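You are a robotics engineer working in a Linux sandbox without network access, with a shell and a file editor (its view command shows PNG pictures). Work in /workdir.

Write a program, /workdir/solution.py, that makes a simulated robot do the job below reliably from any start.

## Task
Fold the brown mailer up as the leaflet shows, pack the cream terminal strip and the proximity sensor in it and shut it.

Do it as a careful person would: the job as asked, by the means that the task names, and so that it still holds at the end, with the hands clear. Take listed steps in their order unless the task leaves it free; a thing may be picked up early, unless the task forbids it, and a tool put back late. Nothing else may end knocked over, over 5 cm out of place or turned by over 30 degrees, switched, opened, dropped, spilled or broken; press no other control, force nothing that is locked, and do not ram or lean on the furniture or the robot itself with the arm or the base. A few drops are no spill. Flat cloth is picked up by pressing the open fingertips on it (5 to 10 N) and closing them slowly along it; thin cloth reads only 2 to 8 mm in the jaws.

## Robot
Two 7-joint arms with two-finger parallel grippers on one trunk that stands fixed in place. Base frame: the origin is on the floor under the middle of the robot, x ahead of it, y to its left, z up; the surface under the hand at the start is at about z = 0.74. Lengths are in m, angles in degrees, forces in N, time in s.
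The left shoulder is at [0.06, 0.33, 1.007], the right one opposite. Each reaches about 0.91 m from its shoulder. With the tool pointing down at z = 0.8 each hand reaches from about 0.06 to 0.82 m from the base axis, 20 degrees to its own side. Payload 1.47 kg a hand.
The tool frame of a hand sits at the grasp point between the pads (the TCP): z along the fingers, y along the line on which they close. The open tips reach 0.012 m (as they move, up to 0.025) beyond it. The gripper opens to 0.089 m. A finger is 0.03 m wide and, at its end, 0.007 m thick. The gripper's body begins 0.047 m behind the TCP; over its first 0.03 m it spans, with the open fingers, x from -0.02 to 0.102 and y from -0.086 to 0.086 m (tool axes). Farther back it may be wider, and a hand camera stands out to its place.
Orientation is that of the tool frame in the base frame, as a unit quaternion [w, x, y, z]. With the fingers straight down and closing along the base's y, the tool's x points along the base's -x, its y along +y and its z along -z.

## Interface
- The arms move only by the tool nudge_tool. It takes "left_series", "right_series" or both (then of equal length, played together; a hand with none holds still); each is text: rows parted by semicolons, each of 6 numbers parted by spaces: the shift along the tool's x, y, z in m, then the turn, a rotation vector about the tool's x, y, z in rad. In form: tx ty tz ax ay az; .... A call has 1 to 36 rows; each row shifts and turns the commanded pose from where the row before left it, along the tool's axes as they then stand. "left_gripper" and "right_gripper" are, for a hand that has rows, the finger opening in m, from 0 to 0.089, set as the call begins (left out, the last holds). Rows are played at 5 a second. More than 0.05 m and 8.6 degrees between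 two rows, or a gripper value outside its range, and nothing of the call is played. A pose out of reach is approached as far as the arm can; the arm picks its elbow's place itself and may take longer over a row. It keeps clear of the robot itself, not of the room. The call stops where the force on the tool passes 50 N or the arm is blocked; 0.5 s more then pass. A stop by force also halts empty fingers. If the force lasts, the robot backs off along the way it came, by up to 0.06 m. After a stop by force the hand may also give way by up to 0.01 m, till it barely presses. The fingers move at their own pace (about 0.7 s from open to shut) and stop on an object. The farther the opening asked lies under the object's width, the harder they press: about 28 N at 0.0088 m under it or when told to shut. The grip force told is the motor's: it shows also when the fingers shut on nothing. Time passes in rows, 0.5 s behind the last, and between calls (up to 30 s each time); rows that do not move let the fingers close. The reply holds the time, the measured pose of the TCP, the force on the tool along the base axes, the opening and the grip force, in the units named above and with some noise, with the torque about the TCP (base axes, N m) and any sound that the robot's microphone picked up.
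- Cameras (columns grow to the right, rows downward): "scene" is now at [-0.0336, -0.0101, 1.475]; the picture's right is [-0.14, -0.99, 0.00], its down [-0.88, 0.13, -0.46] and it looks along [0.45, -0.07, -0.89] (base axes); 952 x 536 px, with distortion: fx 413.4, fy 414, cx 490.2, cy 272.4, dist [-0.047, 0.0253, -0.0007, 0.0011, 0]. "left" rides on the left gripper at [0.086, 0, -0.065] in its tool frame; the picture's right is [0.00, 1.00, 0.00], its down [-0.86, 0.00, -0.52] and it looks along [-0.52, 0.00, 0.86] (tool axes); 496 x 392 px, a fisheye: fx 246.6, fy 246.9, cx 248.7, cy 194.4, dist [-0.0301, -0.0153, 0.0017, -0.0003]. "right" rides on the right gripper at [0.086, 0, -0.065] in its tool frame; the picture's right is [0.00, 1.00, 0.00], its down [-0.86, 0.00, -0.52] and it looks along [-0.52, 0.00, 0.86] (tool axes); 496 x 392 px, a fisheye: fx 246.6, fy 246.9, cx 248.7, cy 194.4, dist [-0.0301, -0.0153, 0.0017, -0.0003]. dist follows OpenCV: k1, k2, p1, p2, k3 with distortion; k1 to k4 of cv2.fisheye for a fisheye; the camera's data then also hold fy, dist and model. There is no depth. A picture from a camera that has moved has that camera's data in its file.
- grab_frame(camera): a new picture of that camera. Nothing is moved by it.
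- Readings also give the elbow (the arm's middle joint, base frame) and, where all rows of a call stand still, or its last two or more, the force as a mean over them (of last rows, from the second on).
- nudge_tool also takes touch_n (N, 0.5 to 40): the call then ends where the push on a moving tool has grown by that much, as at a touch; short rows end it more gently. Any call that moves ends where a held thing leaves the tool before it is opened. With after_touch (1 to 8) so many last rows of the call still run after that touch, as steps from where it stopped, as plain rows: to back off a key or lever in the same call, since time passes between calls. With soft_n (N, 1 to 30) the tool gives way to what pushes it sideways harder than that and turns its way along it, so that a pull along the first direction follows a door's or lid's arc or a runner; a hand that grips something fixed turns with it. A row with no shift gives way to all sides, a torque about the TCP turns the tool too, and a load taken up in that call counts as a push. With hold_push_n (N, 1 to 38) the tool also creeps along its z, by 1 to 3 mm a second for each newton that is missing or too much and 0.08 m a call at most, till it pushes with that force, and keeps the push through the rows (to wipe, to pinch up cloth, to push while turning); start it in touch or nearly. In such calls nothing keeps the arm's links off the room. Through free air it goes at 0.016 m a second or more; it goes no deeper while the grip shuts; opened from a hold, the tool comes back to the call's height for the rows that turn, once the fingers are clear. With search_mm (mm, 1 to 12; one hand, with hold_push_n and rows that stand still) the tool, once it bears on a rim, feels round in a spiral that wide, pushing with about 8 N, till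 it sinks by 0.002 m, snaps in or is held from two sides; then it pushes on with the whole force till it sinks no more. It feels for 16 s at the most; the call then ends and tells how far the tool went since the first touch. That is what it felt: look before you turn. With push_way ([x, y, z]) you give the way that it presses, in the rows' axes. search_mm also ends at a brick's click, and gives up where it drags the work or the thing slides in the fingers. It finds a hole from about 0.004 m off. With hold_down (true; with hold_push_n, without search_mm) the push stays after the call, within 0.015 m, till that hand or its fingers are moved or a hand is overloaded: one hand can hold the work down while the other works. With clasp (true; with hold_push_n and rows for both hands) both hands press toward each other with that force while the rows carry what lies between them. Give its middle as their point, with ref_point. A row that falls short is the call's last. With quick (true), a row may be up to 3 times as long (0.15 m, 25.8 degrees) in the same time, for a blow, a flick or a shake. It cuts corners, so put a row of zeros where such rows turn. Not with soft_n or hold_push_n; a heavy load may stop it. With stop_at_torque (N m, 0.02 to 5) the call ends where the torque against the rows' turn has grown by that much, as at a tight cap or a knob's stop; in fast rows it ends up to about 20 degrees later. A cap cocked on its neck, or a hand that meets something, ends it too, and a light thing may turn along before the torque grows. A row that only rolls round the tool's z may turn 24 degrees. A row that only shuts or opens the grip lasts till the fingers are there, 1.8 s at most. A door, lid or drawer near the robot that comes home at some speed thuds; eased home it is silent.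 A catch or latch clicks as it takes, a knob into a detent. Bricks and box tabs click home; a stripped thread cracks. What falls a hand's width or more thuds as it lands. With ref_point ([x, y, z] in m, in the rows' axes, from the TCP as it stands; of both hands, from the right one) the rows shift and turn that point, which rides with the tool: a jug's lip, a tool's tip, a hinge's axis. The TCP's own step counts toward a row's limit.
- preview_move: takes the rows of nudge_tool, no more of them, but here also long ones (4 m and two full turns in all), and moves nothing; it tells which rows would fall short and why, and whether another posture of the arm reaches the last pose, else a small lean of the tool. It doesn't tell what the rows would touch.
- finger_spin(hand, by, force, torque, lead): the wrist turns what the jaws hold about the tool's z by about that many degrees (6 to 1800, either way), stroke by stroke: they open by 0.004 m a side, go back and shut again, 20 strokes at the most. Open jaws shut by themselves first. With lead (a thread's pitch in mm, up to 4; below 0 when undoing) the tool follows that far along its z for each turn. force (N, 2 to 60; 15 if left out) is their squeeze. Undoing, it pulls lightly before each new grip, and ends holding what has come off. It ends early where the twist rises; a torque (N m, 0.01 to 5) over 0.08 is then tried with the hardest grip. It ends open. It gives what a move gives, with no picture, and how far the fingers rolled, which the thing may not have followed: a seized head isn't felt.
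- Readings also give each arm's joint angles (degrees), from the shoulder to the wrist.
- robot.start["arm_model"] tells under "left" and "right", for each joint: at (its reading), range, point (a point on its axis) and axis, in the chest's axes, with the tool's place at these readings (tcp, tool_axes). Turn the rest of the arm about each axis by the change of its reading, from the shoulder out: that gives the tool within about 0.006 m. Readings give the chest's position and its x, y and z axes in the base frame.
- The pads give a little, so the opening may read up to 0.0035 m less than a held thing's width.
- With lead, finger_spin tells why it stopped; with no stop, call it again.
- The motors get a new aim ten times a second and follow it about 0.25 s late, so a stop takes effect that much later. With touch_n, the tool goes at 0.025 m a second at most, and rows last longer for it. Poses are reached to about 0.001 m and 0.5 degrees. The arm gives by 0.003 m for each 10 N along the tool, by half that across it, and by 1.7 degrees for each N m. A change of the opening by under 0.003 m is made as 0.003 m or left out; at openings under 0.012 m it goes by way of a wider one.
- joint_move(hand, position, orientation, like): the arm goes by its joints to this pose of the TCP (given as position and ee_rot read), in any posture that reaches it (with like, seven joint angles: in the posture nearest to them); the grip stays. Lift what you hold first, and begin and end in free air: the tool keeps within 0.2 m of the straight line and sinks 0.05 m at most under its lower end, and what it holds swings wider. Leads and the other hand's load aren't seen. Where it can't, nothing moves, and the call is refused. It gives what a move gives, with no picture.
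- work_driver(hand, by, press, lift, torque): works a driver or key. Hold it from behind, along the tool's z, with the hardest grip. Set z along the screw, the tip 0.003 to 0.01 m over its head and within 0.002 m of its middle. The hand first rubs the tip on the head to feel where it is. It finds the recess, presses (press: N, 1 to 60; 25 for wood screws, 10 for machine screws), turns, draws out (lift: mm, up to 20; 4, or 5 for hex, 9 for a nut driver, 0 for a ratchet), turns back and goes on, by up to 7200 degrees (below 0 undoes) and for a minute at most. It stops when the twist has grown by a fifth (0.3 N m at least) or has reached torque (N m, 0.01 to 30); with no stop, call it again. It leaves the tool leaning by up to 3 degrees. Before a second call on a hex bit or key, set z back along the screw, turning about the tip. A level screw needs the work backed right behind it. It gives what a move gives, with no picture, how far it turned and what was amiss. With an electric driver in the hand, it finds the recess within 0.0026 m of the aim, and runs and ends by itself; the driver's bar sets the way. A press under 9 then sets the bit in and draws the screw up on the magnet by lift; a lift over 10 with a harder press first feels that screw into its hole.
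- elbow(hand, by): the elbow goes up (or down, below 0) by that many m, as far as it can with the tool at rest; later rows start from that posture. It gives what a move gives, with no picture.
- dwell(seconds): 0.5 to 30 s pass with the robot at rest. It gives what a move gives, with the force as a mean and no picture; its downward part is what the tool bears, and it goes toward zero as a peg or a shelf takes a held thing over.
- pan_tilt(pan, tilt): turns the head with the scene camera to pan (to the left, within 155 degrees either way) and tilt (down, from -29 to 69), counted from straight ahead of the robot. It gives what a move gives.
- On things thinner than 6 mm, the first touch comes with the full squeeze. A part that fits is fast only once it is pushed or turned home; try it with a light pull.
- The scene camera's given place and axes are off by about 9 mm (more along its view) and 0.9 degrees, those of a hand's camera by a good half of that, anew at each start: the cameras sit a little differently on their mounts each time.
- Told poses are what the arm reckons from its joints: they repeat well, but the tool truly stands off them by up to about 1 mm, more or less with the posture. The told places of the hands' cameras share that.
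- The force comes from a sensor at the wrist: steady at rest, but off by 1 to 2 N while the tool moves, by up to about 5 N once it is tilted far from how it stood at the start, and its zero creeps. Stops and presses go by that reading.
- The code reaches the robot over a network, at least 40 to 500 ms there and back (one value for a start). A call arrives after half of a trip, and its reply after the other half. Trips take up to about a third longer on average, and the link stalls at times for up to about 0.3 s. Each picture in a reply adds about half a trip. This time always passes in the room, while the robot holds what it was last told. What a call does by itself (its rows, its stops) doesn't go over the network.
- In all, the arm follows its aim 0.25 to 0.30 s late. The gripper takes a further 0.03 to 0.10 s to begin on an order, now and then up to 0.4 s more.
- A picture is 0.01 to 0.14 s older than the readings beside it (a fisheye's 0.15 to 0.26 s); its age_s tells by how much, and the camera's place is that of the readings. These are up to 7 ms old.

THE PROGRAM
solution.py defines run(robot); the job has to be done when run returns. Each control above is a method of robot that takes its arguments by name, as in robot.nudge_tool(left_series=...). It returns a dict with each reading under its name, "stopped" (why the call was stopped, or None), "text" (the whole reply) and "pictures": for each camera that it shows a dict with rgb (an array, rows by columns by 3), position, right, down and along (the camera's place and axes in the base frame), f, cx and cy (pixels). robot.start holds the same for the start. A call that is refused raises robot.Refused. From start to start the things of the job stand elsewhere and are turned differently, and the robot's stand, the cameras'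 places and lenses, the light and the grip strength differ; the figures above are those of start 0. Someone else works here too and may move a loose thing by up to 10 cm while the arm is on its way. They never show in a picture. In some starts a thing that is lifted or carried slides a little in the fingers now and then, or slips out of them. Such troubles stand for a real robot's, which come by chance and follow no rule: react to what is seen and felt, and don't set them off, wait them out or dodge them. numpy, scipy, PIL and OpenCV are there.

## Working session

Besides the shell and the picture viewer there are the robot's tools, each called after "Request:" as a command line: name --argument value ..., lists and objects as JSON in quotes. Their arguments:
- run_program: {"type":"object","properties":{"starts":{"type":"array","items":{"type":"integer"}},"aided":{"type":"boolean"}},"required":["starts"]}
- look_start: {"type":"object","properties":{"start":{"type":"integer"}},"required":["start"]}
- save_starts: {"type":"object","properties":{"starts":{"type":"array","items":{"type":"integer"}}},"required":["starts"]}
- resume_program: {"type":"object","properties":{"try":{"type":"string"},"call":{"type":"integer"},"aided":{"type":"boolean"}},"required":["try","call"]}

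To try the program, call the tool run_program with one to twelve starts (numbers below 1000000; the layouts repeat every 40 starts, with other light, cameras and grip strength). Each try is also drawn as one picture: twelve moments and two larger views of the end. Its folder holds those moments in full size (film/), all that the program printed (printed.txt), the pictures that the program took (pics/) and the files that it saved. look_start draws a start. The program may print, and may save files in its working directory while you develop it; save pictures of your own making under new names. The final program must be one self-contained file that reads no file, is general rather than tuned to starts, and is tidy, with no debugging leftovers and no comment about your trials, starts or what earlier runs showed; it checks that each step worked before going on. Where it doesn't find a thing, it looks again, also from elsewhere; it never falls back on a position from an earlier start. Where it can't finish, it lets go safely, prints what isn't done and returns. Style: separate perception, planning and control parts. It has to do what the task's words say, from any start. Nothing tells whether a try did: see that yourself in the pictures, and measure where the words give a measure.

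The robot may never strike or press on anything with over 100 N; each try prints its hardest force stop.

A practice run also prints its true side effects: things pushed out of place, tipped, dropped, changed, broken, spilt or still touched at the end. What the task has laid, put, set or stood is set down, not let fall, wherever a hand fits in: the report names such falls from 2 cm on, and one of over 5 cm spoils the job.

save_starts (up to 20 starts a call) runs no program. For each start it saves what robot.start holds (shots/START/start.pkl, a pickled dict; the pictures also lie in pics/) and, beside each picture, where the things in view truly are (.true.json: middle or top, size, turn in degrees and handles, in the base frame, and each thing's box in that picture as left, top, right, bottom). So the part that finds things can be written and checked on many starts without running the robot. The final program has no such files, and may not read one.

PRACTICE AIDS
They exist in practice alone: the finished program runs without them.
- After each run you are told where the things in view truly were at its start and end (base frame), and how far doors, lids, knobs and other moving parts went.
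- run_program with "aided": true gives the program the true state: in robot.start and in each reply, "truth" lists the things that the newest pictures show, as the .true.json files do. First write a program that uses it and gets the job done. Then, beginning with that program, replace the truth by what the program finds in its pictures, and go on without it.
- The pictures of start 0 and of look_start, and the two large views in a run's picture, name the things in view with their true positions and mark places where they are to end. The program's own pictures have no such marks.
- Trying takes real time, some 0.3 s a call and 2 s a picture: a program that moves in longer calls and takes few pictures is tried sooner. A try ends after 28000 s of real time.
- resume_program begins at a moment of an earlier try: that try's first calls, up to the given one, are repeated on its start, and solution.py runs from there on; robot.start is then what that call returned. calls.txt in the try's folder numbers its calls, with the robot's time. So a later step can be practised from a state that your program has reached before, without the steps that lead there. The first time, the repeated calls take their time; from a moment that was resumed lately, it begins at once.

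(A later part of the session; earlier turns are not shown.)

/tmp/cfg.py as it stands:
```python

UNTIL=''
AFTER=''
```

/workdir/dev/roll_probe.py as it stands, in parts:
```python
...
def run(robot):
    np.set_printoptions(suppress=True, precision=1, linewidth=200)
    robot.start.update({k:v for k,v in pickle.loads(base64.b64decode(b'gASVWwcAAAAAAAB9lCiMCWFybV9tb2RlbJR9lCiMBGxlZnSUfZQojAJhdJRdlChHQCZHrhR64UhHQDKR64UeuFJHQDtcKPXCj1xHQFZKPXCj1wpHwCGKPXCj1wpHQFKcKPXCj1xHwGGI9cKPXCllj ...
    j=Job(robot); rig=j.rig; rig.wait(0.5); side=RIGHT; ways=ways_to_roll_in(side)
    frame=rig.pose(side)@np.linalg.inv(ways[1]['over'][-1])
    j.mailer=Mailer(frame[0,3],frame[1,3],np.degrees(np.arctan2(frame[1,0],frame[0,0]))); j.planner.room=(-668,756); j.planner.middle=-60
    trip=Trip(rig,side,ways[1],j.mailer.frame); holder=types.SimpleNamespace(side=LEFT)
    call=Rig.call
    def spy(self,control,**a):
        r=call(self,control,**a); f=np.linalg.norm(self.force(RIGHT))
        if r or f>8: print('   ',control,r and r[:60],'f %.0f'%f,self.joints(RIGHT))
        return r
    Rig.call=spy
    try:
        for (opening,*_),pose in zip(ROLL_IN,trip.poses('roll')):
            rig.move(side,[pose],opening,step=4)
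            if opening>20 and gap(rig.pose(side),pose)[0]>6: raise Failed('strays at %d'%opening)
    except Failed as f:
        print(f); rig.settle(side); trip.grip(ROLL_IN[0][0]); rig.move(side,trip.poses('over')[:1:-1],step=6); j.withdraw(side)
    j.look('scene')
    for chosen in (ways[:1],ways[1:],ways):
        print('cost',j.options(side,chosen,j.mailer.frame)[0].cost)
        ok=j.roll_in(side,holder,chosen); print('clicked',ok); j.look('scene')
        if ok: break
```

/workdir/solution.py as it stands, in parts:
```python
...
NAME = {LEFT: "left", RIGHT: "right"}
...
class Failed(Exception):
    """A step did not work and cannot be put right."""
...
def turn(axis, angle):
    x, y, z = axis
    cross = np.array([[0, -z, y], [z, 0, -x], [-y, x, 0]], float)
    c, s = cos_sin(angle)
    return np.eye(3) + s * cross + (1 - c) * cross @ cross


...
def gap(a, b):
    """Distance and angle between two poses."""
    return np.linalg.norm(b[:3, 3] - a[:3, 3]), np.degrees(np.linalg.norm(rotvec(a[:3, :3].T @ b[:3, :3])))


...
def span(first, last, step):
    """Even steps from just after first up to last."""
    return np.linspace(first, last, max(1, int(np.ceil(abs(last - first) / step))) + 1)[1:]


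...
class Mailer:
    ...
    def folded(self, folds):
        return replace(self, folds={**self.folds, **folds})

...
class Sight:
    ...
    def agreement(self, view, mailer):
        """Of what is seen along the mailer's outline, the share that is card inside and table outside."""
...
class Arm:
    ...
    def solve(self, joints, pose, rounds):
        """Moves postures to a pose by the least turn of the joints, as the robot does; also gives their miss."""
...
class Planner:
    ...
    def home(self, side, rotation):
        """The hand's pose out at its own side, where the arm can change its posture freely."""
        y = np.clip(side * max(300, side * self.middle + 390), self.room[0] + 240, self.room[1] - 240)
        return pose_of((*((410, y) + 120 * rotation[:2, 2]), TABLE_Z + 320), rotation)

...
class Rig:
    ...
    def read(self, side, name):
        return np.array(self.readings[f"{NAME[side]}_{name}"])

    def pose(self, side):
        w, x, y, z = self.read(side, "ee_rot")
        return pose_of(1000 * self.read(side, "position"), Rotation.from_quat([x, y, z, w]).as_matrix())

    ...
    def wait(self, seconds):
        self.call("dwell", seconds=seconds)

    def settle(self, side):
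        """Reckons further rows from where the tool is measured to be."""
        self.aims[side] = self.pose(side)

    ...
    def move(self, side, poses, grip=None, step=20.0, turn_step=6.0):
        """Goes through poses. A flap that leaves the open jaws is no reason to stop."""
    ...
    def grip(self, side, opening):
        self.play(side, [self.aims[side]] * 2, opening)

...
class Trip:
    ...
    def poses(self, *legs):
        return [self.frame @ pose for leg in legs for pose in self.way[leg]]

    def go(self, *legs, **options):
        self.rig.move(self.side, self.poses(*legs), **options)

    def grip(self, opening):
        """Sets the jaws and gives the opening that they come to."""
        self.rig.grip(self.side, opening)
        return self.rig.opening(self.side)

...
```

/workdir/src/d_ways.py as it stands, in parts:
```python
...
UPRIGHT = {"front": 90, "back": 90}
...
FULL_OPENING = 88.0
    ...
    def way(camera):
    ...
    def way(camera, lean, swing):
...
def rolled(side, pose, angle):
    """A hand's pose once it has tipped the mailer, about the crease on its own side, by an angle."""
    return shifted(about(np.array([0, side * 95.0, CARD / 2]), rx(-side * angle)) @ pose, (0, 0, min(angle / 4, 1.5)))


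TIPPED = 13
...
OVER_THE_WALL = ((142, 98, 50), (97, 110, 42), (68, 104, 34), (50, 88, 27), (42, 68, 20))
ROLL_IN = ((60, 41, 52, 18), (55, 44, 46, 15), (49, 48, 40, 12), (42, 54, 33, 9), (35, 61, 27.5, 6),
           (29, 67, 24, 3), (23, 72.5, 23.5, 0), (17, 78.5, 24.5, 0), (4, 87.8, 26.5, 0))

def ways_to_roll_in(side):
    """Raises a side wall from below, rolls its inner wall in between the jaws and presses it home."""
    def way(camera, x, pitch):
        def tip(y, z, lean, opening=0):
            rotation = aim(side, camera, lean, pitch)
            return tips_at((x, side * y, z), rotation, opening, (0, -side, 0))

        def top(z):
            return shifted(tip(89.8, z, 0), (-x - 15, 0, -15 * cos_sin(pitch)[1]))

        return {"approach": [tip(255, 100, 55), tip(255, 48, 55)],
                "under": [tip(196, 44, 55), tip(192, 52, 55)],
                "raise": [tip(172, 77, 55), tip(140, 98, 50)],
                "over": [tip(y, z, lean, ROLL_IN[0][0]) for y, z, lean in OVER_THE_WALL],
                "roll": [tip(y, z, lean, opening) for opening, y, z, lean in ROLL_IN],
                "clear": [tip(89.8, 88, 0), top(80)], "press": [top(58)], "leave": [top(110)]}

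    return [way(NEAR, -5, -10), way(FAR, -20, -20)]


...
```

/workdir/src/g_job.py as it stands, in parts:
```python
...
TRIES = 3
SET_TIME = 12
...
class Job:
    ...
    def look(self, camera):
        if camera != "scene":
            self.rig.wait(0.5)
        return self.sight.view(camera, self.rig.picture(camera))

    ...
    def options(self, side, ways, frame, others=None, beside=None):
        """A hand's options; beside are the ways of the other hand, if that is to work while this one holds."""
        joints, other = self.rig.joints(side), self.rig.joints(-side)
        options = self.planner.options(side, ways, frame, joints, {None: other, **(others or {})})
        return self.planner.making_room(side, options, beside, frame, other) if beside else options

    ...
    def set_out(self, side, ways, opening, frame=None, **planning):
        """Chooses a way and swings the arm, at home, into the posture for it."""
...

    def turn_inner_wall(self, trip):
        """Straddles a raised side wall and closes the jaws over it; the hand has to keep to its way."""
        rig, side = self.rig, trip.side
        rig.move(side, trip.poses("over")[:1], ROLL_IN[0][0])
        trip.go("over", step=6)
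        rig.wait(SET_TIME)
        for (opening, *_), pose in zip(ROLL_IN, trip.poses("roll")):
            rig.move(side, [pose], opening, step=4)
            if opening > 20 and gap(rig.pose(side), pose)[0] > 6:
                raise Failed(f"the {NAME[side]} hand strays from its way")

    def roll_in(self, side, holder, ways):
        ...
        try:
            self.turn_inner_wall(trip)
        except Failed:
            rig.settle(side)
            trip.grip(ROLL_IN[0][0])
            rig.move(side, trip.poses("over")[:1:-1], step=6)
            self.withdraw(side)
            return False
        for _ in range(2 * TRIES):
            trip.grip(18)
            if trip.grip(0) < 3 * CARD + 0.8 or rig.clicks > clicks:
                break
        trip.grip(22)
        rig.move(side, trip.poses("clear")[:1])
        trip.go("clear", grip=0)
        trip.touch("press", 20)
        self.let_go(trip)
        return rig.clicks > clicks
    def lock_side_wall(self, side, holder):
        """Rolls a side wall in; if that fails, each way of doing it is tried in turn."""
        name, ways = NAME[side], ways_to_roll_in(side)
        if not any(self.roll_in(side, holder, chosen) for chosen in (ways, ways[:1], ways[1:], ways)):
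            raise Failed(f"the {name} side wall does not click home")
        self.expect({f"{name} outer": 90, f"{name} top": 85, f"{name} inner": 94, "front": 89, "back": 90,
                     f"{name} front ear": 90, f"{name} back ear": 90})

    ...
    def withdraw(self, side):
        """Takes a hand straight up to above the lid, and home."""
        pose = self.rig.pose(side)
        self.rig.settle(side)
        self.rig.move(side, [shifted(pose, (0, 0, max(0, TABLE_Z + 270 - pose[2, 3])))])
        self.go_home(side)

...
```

View /tmp/m.png

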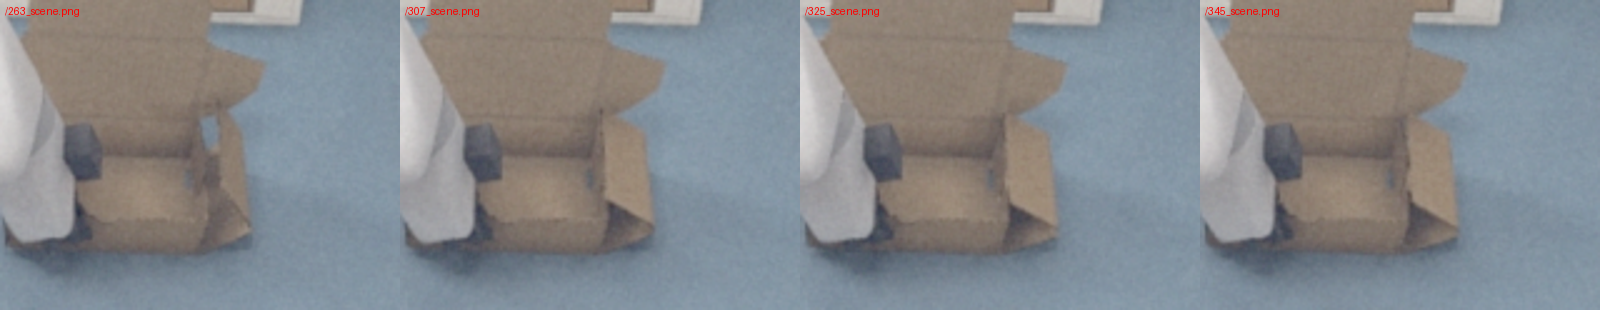

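```bash
cd /workdir; grep -E "roll_in" runs/048_start43/log.txt | tail -62 | awk 'NR%3==0' | dev/c 150 | cut -d' ' -f1,3- | head -22; cat runs/048_start43/printed.txt
```

```text
243 roll_in l dwel p[-5.7 69.3 61.3] o61.9 f[0.6 1. 2.7] T(426 14 z1 y10.0 t0) 
246 roll_in l p[-3.7 73.2 38.5] o53.6 f[1.8 8. 4.8] T(426 11 z1 y9.0 t0) lt=85 li=44 
249 roll_in l p[-2.8 81.2 29.6] o42.0 f[ 3.8 10. 8.9] T(426 9 z0 y9.0 t0) lw=99 
252 roll_in l p[-4.2 87.4 31.1] o41.6 f[2.9 1. 2.7] T(424 13 z1 y10.0 t0) lt=89 li=73 
255 roll_in l p[-2.2 87.7 32.9] o33.9 f[1.1 6.5 5.1] T(426 10 z1 y9.0 t0) lt=70 li=103 
258 roll_in l p[-2.2 87.9 33.1] o33.9 f[1.1 5.4 4.8] T(426 10 z0 y9.0 t0) 
261 roll_in l p[-2.4 87.8 33.2] o33.9 f[1. 5.1 4.7] T(426 10 z1 y9.0 t0) li=105 
264 roll_in l p[-2.4 87.8 33.2] o33.9 f[0.7 5.3 5.3] T(426 10 z1 y9.0 t0) 
267 roll_in l p[-4.7 89.9 87.8] o33.9 f[ 0.1 0.1 -0.5] T(426 13 z2 y10.0 t0) lo=52 
274 roll_in r p[-57.5 -34.2 47.6] o2.8 f[ 0.1 0.4 -0.9] T(426 10 z24 y9.0 t13) 
277 roll_in r p[-57.1 -26. 31.3] o2.8 f[ 0.3 -0.2 -0.9] T(426 13 z1 y9.0 t0) 
280 roll_in/over l p[-5.2 70.9 60. ] o62.3 f[0.2 2.8 3.8] T(426 10 z1 y9.0 t0) lbe=94 lo=68 lt=66 li=48 
283 roll_in l p[-4.2 69.3 42.5] o58.1 f[ 2.1 -2.2 6.3] T(425 13 z1 y10.0 t0) lt=49 li=68 
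286 roll_in l p[-4.6 68. 39.2] o41.3 f[ 0.7 -14.5 19.6] T(424 17 z1 y10.0 t0) lo=74 lt=22 li=98 lw=126 
289 roll_in l p[-5.7 71.1 37.6] o29.7 f[ -0.9 -24.6 16.8] T(422 24 z1 y11.0 t0) 
292 roll_in l p[-3.4 66.5 46. ] o29.7 f[ 1. 0.2 -0.4] T(425 13 z1 y10.0 t1) 
295 roll_in l p[-3.5 66.5 45.9] o29.7 f[ 0.1 0.2 -0.4] T(425 13 z1 y10.0 t1) 
298 roll_in l p[-3.5 66.5 45.9] o29.7 f[ 0.2 0.3 -0.5] T(425 13 z1 y10.0 t1) 
301 roll_in l p[-3.5 66.5 45.9] o29.7 f[ 0.1 0.3 -0.3] T(425 13 z1 y10.0 t1) 
304 roll_in l p[-5.1 89.8 87.9] o29.7 f[-0.3 0.4 -0.7] T(426 13 z1 y10.0 t1) lbe=86 lo=52 li=68 lw=92 
Stopped: the left side wall does not click home. Not done: fold the ears and the side walls in; pack the parts; fold the wings and the tuck; shut the lid.
```

```bash
cd /workdir; python3 - <<'E'
def sub(p,pairs):
    s=open(p).read()
    for a,b in pairs:
        assert s.count(a)==1,(p,a,s.count(a)); s=s.replace(a,b)
    open(p,'w').write(s)
sub('src/d_ways.py',[
('''ROLL_IN = ((60,''','''ROUND_THE_SPRUNG_WALL = ((125, 162, 55), (120, 90, 55), (96, 94, 55), (78, 110, 55), (45, 107, 40))
ROLL_IN = ((60,'''),
('''def ways_to_roll_in(side):
    """Raises a side wall from below, rolls its inner wall in between the jaws and presses it home."""
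''','''def ways_to_roll_in(side, sprung=False):
    """Raises a side wall from below, rolls its inner wall in between the jaws and presses it home.

    A wall that has been up and has sprung back half way is caught with the jaws wide open.
    """
'''),
('''        return {"approach": [tip(255, 100, 55), tip(255, 48, 55)],
                "under": [tip(196, 44, 55), tip(192, 52, 55)],
                "raise": [tip(172, 77, 55), tip(140, 98, 50)],
                "over": [tip(y, z, lean, ROLL_IN[0][0]) for y, z, lean in OVER_THE_WALL],
                "roll": [tip(y, z, lean, opening) for opening, y, z, lean in ROLL_IN],
''','''        over = [tip(*place, ROLL_IN[0][0]) for place in OVER_THE_WALL]
        if sprung:
            legs = {"catch": [tip(*place, FULL_OPENING) for place in ROUND_THE_SPRUNG_WALL], "over": over[-2:]}
        else:
            legs = {"approach": [tip(255, 100, 55), tip(255, 48, 55)], "under": [tip(196, 44, 55), tip(192, 52, 55)],
                    "raise": [tip(172, 77, 55), tip(140, 98, 50)], "over": over}
        return {**legs, "roll": [tip(y, z, lean, opening) for opening, y, z, lean in ROLL_IN],
'''),
])
s=open('src/g_job.py').read()
old=s[s.index("    def turn_inner_wall(self, trip):"):s.index("        for _ in range(2 * TRIES):\n            trip.grip(18)")]
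new='''    def raise_side_wall(self, trip, holder):
        """The holding hand tips the mailer, so that the other gets under the flat wall."""
        level = np.linalg.solve(trip.frame, self.rig.aims[holder.side])

        def tip_mailer(angles):
            self.rig.move(holder.side, [trip.frame @ rolled(holder.side, level, angle) for angle in angles])

        tip_mailer(span(0, TIPPED, 1.5))
        trip.go("approach", step=30)
        trip.go("under", step=10)
        tip_mailer(span(TIPPED, 0, 1.5))
        trip.go("raise", step=8)

    def turn_inner_wall(self, trip):
        """Straddles a raised side wall and closes the jaws over it; the hand has to keep to its way."""
        rig, side = self.rig, trip.side
        rig.move(side, trip.poses("over")[:1], ROLL_IN[0][0])
        trip.go("over", step=6)
        rig.wait(SET_TIME)
        for (opening, *_), pose in zip(ROLL_IN, trip.poses("roll")):
            rig.move(side, [pose], opening, step=4)
            if opening > 20 and gap(rig.pose(side), pose)[0] > 6:
                raise Failed(f"the {NAME[side]} hand strays from its way")

    def roll_in(self, side, holder, sprung):
        """Raises a side wall, rolls its inner wall in and presses it; tells whether its tabs clicked home."""
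        rig, clicks = self.rig, self.rig.clicks
        trip = self.set_out(side, ways_to_roll_in(side, sprung), FULL_OPENING if sprung else 0)
        if sprung:
            rig.move(side, trip.poses("catch")[:1], step=30)
            trip.go("catch", step=8)
        else:
            self.raise_side_wall(trip, holder)
        try:
            self.turn_inner_wall(trip)
        except Failed:
            rig.settle(side)
            trip.grip(ROLL_IN[0][0])
            self.withdraw(side)
            return False
'''
s=s.replace(old,new); open('src/g_job.py','w').write(s)
sub('src/g_job.py',[
('''        """Rolls a side wall in; if that fails, each way of doing it is tried in turn."""
        name, ways = NAME[side], ways_to_roll_in(side)
        if not any(self.roll_in(side, holder, chosen) for chosen in (ways, ways[:1], ways[1:], ways)):
            raise Failed(f"the {name} side wall does not click home")
''','''        name, sprung = NAME[side], False
        half_up = self.mailer.folded({f"{name} outer": 48, f"{name} top": 58, f"{name} inner": 25})
        for _ in range(TRIES):
            if self.roll_in(side, holder, sprung):
                break
            view = self.look("scene")
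            sprung = self.sight.agreement(view, half_up) > self.sight.agreement(view, self.mailer)
        else:
            raise Failed(f"the {name} side wall does not click home")
''')])
s=open('dev/roll_probe.py').read()
s=s.replace("rig.move(side,trip.poses('over')[:1:-1],step=6); ","")
s=s[:s.index("    j.look('scene')\n")]+'''    j.mailer=j.mailer.folded({**UPRIGHT,'lid':0,**{f'{n} {k}':90 for n in NAME.values() for k in('front ear','back ear')},**{'left '+k:90 for k in('outer','top','inner')}})
    half=j.mailer.folded({'right outer':48,'right top':58,'right inner':25})
    for i in range(2):
        v=j.look('scene'); print('agreement flat %.2f sprung %.2f'%(j.sight.agreement(v,j.mailer),j.sight.agreement(v,half)))
        o=j.options(side,ways_to_roll_in(side,True),j.mailer.frame)[0]; print('cost',o.cost,o.at_home,o.at_work)
        ok=j.roll_in(side,holder,True); print('clicked',ok)
        if ok: break
'''
open('dev/roll_probe.py','w').write(s)
E
cat src/[a-z]_*.py dev/roll_probe.py > solution.py; python3 -m py_compile solution.py
```

```text
(no output)
```

Request:
resume_program --try "058_start165" --call 209 --aided false

```text
start 165: the program ran to its end; ended at 763 s after 42 calls; force stops 0; side effects: spares box front is still touched; picture: runs/063_start165/film.png
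truly, at the start (base frame, m): brown mailer middle [0.374, -0.154, 0.741], turned -83.0 degrees; cream terminal strip middle [0.373, 0.235, 0.748], turned 81.0 degrees; brown mailer inside top [0.378, -0.154, 0.743], turned -83.0 degrees; proximity sensor middle [0.35, -0.442, 0.752], turned -86.0 degrees; brown mailer right inner wall middle [0.396, -0.347, 0.741], turned to 0.0 degrees (shut 90.0, open 0.0); brown mailer right wall top middle [0.392, -0.313, 0.741], turned to 0.0 degrees (shut 90.0, open 0.0); yellow cloth middle [0.516, -0.58, 0.757], its own corners [[0.617, -0.554, 0.748], [0.596, -0.635, 0.741], [0.464, -0.615, 0.741], [0.467, -0.479, 0.741]], 29% lying open; brown mailer right back ear middle [0.473, -0.258, 0.741], turned to 0.0 degrees (shut 90.0, open 0.0); brown mailer right outer wall middle [0.388, -0.278, 0.741], turned to -0.0 degrees (shut 90.0, open 0.0); brown mailer left inner wall middle [0.351, 0.039, 0.741], turned to 0.0 degrees (shut 90.0, open 0.0); brown mailer left wall top middle [0.355, 0.005, 0.741], turned to 0.0 degrees (shut 90.0, open 0.0); brown mailer left outer wall middle [0.359, -0.03, 0.741], turned to -0.0 degrees (shut 90.0, open 0.0); brown mailer left back ear middle [0.446, -0.03, 0.741], turned to 0.0 degrees (shut 90.0, open 0.0); brown mailer right lid wing middle [0.56, -0.238, 0.741], turned to 0.0 degrees (shut 90.0, open 0.0); brown mailer left front ear middle [0.274, -0.05, 0.741], turned to -0.0 degrees (shut 90.0, open 0.0); brown mailer right front ear middle [0.301, -0.278, 0.741], turned to -0.0 degrees (shut 90.0, open 0.0)
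truly, at the end (base frame, m): brown mailer middle [0.451, -0.075, 0.791], turned -94.0 degrees; cream terminal strip middle [0.373, 0.235, 0.748], turned 81.0 degrees; brown mailer inside top [0.455, -0.075, 0.793], turned -94.0 degrees; proximity sensor middle [0.35, -0.442, 0.752], turned -86.0 degrees; brown mailer front wall middle [0.395, -0.057, 0.815], turned to 90.8 degrees (shut 90.0, open 0.0); brown mailer left inner wall middle [0.456, 0.016, 0.776], turned to 94.0 degrees (shut 90.0, open 0.0); brown mailer left wall top middle [0.455, 0.034, 0.8], turned to 85.3 degrees (shut 90.0, open 0.0); brown mailer left outer wall middle [0.456, 0.021, 0.771], turned to 89.6 degrees (shut 90.0, open 0.0); brown mailer back wall middle [0.506, -0.062, 0.821], turned to 91.2 degrees (shut 90.0, open 0.0); brown mailer right front ear middle [0.414, -0.138, 0.861], turned to 87.4 degrees (shut 90.0, open 0.0); brown mailer lid middle [0.502, -0.018, 0.896], turned to 0.8 degrees (shut 90.0, open 0.0); brown mailer right back ear middle [0.476, -0.14, 0.864], turned to 87.7 degrees (shut 90.0, open 0.0); brown mailer right outer wall middle [0.444, -0.16, 0.869], turned to 52.9 degrees (shut 90.0, open 0.0); brown mailer left lid wing middle [0.508, 0.073, 0.843], turned to 0.2 degrees (shut 90.0, open 0.0); brown mailer right inner wall middle [0.442, -0.133, 0.917], turned to 63.0 degrees (shut 90.0, open 0.0); brown mailer right wall top middle [0.442, -0.163, 0.904], turned to 15.2 degrees (shut 90.0, open 0.0)
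truly, parts that move: brown mailer right inner wall turns from 90 (shut) to 0 (open) degrees: 0 at the start, 0 to 118.9 on the way, 63 at the end; brown mailer right wall top turns from 90 (shut) to 0 (open) degrees: 0 at the start, 0 to 99.5 on the way, 15.2 at the end; brown mailer right back ear turns from 90 (shut) to 0 (open) degrees: 0 at the start, 0 to 114.3 on the way, 87.7 at the end; brown mailer right outer wall turns from 90 (shut) to 0 (open) degrees: -0 at the start, -0 to 90.4 on the way, 52.9 at the end; brown mailer left inner wall turns from 90 (shut) to 0 (open) degrees: 0 at the start, 0 to 94 on the way, 94 at the end; brown mailer left wall top turns from 90 (shut) to 0 (open) degrees: 0 at the start, 0 to 85.3 on the way, 85.3 at the end; brown mailer left outer wall turns from 90 (shut) to 0 (open) degrees: -0 at the start, -0 to 89.6 on the way, 89.6 at the end; brown mailer left back ear turns from 90 (shut) to 0 (open) degrees: 0 at the start, 0 to 89.5 on the way, 89.5 at the end
strays at 42
agreement flat 0.74 sprung 0.83
cost 6.79761213415394 [-96.3 -29.9  52.1 128.8  65.6 110.5 132.6] [-58.6 -53.8  88.  143.   67.8  53.2 164.8]
    nudge_tool None f 8 [-65.  -34.7  89.7 145.9  80.9  45.6 147.6]
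    nudge_tool None f 9 [-67.5 -36.   94.3 145.3  82.8  43.9 147.5]
    nudge_tool None f 11 [-66.3 -39.9  95.6 143.9  78.4  43.3 153.6]
    nudge_tool None f 21 [-66.  -41.3  95.9 143.3  76.7  43.5 155.6]
    nudge_tool stopped in row 9 (right hand): the held thing left the tool; f 1 [-49.4 -45.8  65.3 137.3  54.6  63.4 169.9]
clicked False
agreement flat 0.58 sprung 0.67
cost 6.189326408608839 [-96.3 -29.9  52.1 128.8  65.6 110.5 132.6] [-58.6 -53.8  88.  143.   67.8  53.2 164.8]
    nudge_tool None f 9 [-67.7 -38.9  96.2 144.   80.4  43.1 151.6]
clicked False
```

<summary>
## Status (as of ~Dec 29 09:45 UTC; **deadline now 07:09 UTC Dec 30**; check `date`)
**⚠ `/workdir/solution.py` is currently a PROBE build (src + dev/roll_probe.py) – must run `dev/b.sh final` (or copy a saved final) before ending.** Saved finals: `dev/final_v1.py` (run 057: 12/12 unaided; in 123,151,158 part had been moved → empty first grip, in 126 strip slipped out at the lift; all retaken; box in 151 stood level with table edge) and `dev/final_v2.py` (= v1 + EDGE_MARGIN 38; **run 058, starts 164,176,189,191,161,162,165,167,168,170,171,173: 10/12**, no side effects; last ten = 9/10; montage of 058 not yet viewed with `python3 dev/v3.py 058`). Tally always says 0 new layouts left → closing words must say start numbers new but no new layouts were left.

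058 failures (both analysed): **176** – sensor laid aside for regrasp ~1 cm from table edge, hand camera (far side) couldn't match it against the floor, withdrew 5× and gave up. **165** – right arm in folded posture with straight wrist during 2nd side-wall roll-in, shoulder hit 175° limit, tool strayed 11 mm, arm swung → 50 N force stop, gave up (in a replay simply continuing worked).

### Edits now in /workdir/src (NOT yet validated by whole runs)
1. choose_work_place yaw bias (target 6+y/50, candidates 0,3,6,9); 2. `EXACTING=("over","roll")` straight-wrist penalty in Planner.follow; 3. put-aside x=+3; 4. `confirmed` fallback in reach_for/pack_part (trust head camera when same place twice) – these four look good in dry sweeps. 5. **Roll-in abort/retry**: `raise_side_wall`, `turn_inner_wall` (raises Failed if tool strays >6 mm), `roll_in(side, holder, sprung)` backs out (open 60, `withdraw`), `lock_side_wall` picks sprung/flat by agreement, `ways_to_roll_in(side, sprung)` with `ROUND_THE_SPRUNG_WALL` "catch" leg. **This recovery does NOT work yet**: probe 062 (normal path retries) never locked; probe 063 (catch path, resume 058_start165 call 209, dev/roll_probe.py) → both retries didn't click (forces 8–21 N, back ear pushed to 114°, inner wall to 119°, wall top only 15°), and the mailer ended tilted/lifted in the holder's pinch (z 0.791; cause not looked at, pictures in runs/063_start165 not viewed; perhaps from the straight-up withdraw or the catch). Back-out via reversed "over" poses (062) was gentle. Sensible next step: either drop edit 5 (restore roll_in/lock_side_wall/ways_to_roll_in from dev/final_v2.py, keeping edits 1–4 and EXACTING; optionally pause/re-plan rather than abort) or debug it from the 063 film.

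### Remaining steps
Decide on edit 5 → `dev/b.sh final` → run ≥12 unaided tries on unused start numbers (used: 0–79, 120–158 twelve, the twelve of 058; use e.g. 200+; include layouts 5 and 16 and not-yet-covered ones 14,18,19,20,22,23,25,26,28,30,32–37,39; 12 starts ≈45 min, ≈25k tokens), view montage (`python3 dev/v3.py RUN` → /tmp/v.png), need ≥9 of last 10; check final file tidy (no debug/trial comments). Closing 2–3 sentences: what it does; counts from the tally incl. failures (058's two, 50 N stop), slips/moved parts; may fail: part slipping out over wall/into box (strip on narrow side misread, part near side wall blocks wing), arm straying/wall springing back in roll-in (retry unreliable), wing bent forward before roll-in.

```bash
cd /workdir; ls; ls src dev; cat dev/b.sh; wc -l src/*
```

```text
__pycache__
dev
pics
runs
shots
solution.py
src
start0
v
dev:
b.sh
c
cam.py
drop.py
dry.py
e.py
ed.py
final_v1.py
final_v2.py
geo.py
hook.py
k1.py
k2.py
lib0.py
lib1.py
lib2.py
mk.sh
p1.py
p2.py
p3.py
p4.py
p5.py
p6.py
pack_probe.py
roll_probe.py
s1.py
s2.py
s3.py
s4.py
s5.py
survey.py
sweep.py
t1.py
t2.py
t3.py
t4.py
v1.py
v2.py
v3.py

src:
a_geometry.py
b_mailer.py
c_perception.py
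d_ways.py
e_postures.py
f_control.py
g_job.py
#!/bin/bash
# b.sh final | b.sh [until] [run after]
cd /workdir
if [ "$1" = final ]; then cat src/[a-z]_*.py > solution.py; else
python3 - "$@" <<'PY' > /tmp/cfg.py
import sys,pickle,base64
a=sys.argv[1:]+['']*3
print('\nUNTIL=%r\nAFTER=%r'%(a[0],a[2]))
if a[2]:
    model,st=pickle.load(open('runs/%s/states.pkl'%a[1],'rb'))
    print('STATE=%r'%base64.b64encode(pickle.dumps((model,st[a[2]])))); print('resume at call',st[a[2]][0],file=sys.stderr)
PY
cat src/[a-z]_*.py /tmp/cfg.py dev/hook.py > solution.py; fi
python3 -m py_compile solution.py
  108 src/a_geometry.py
  104 src/b_mailer.py
  329 src/c_perception.py
  368 src/d_ways.py
  210 src/e_postures.py
  132 src/f_control.py
  667 src/g_job.py
 1918 total
```

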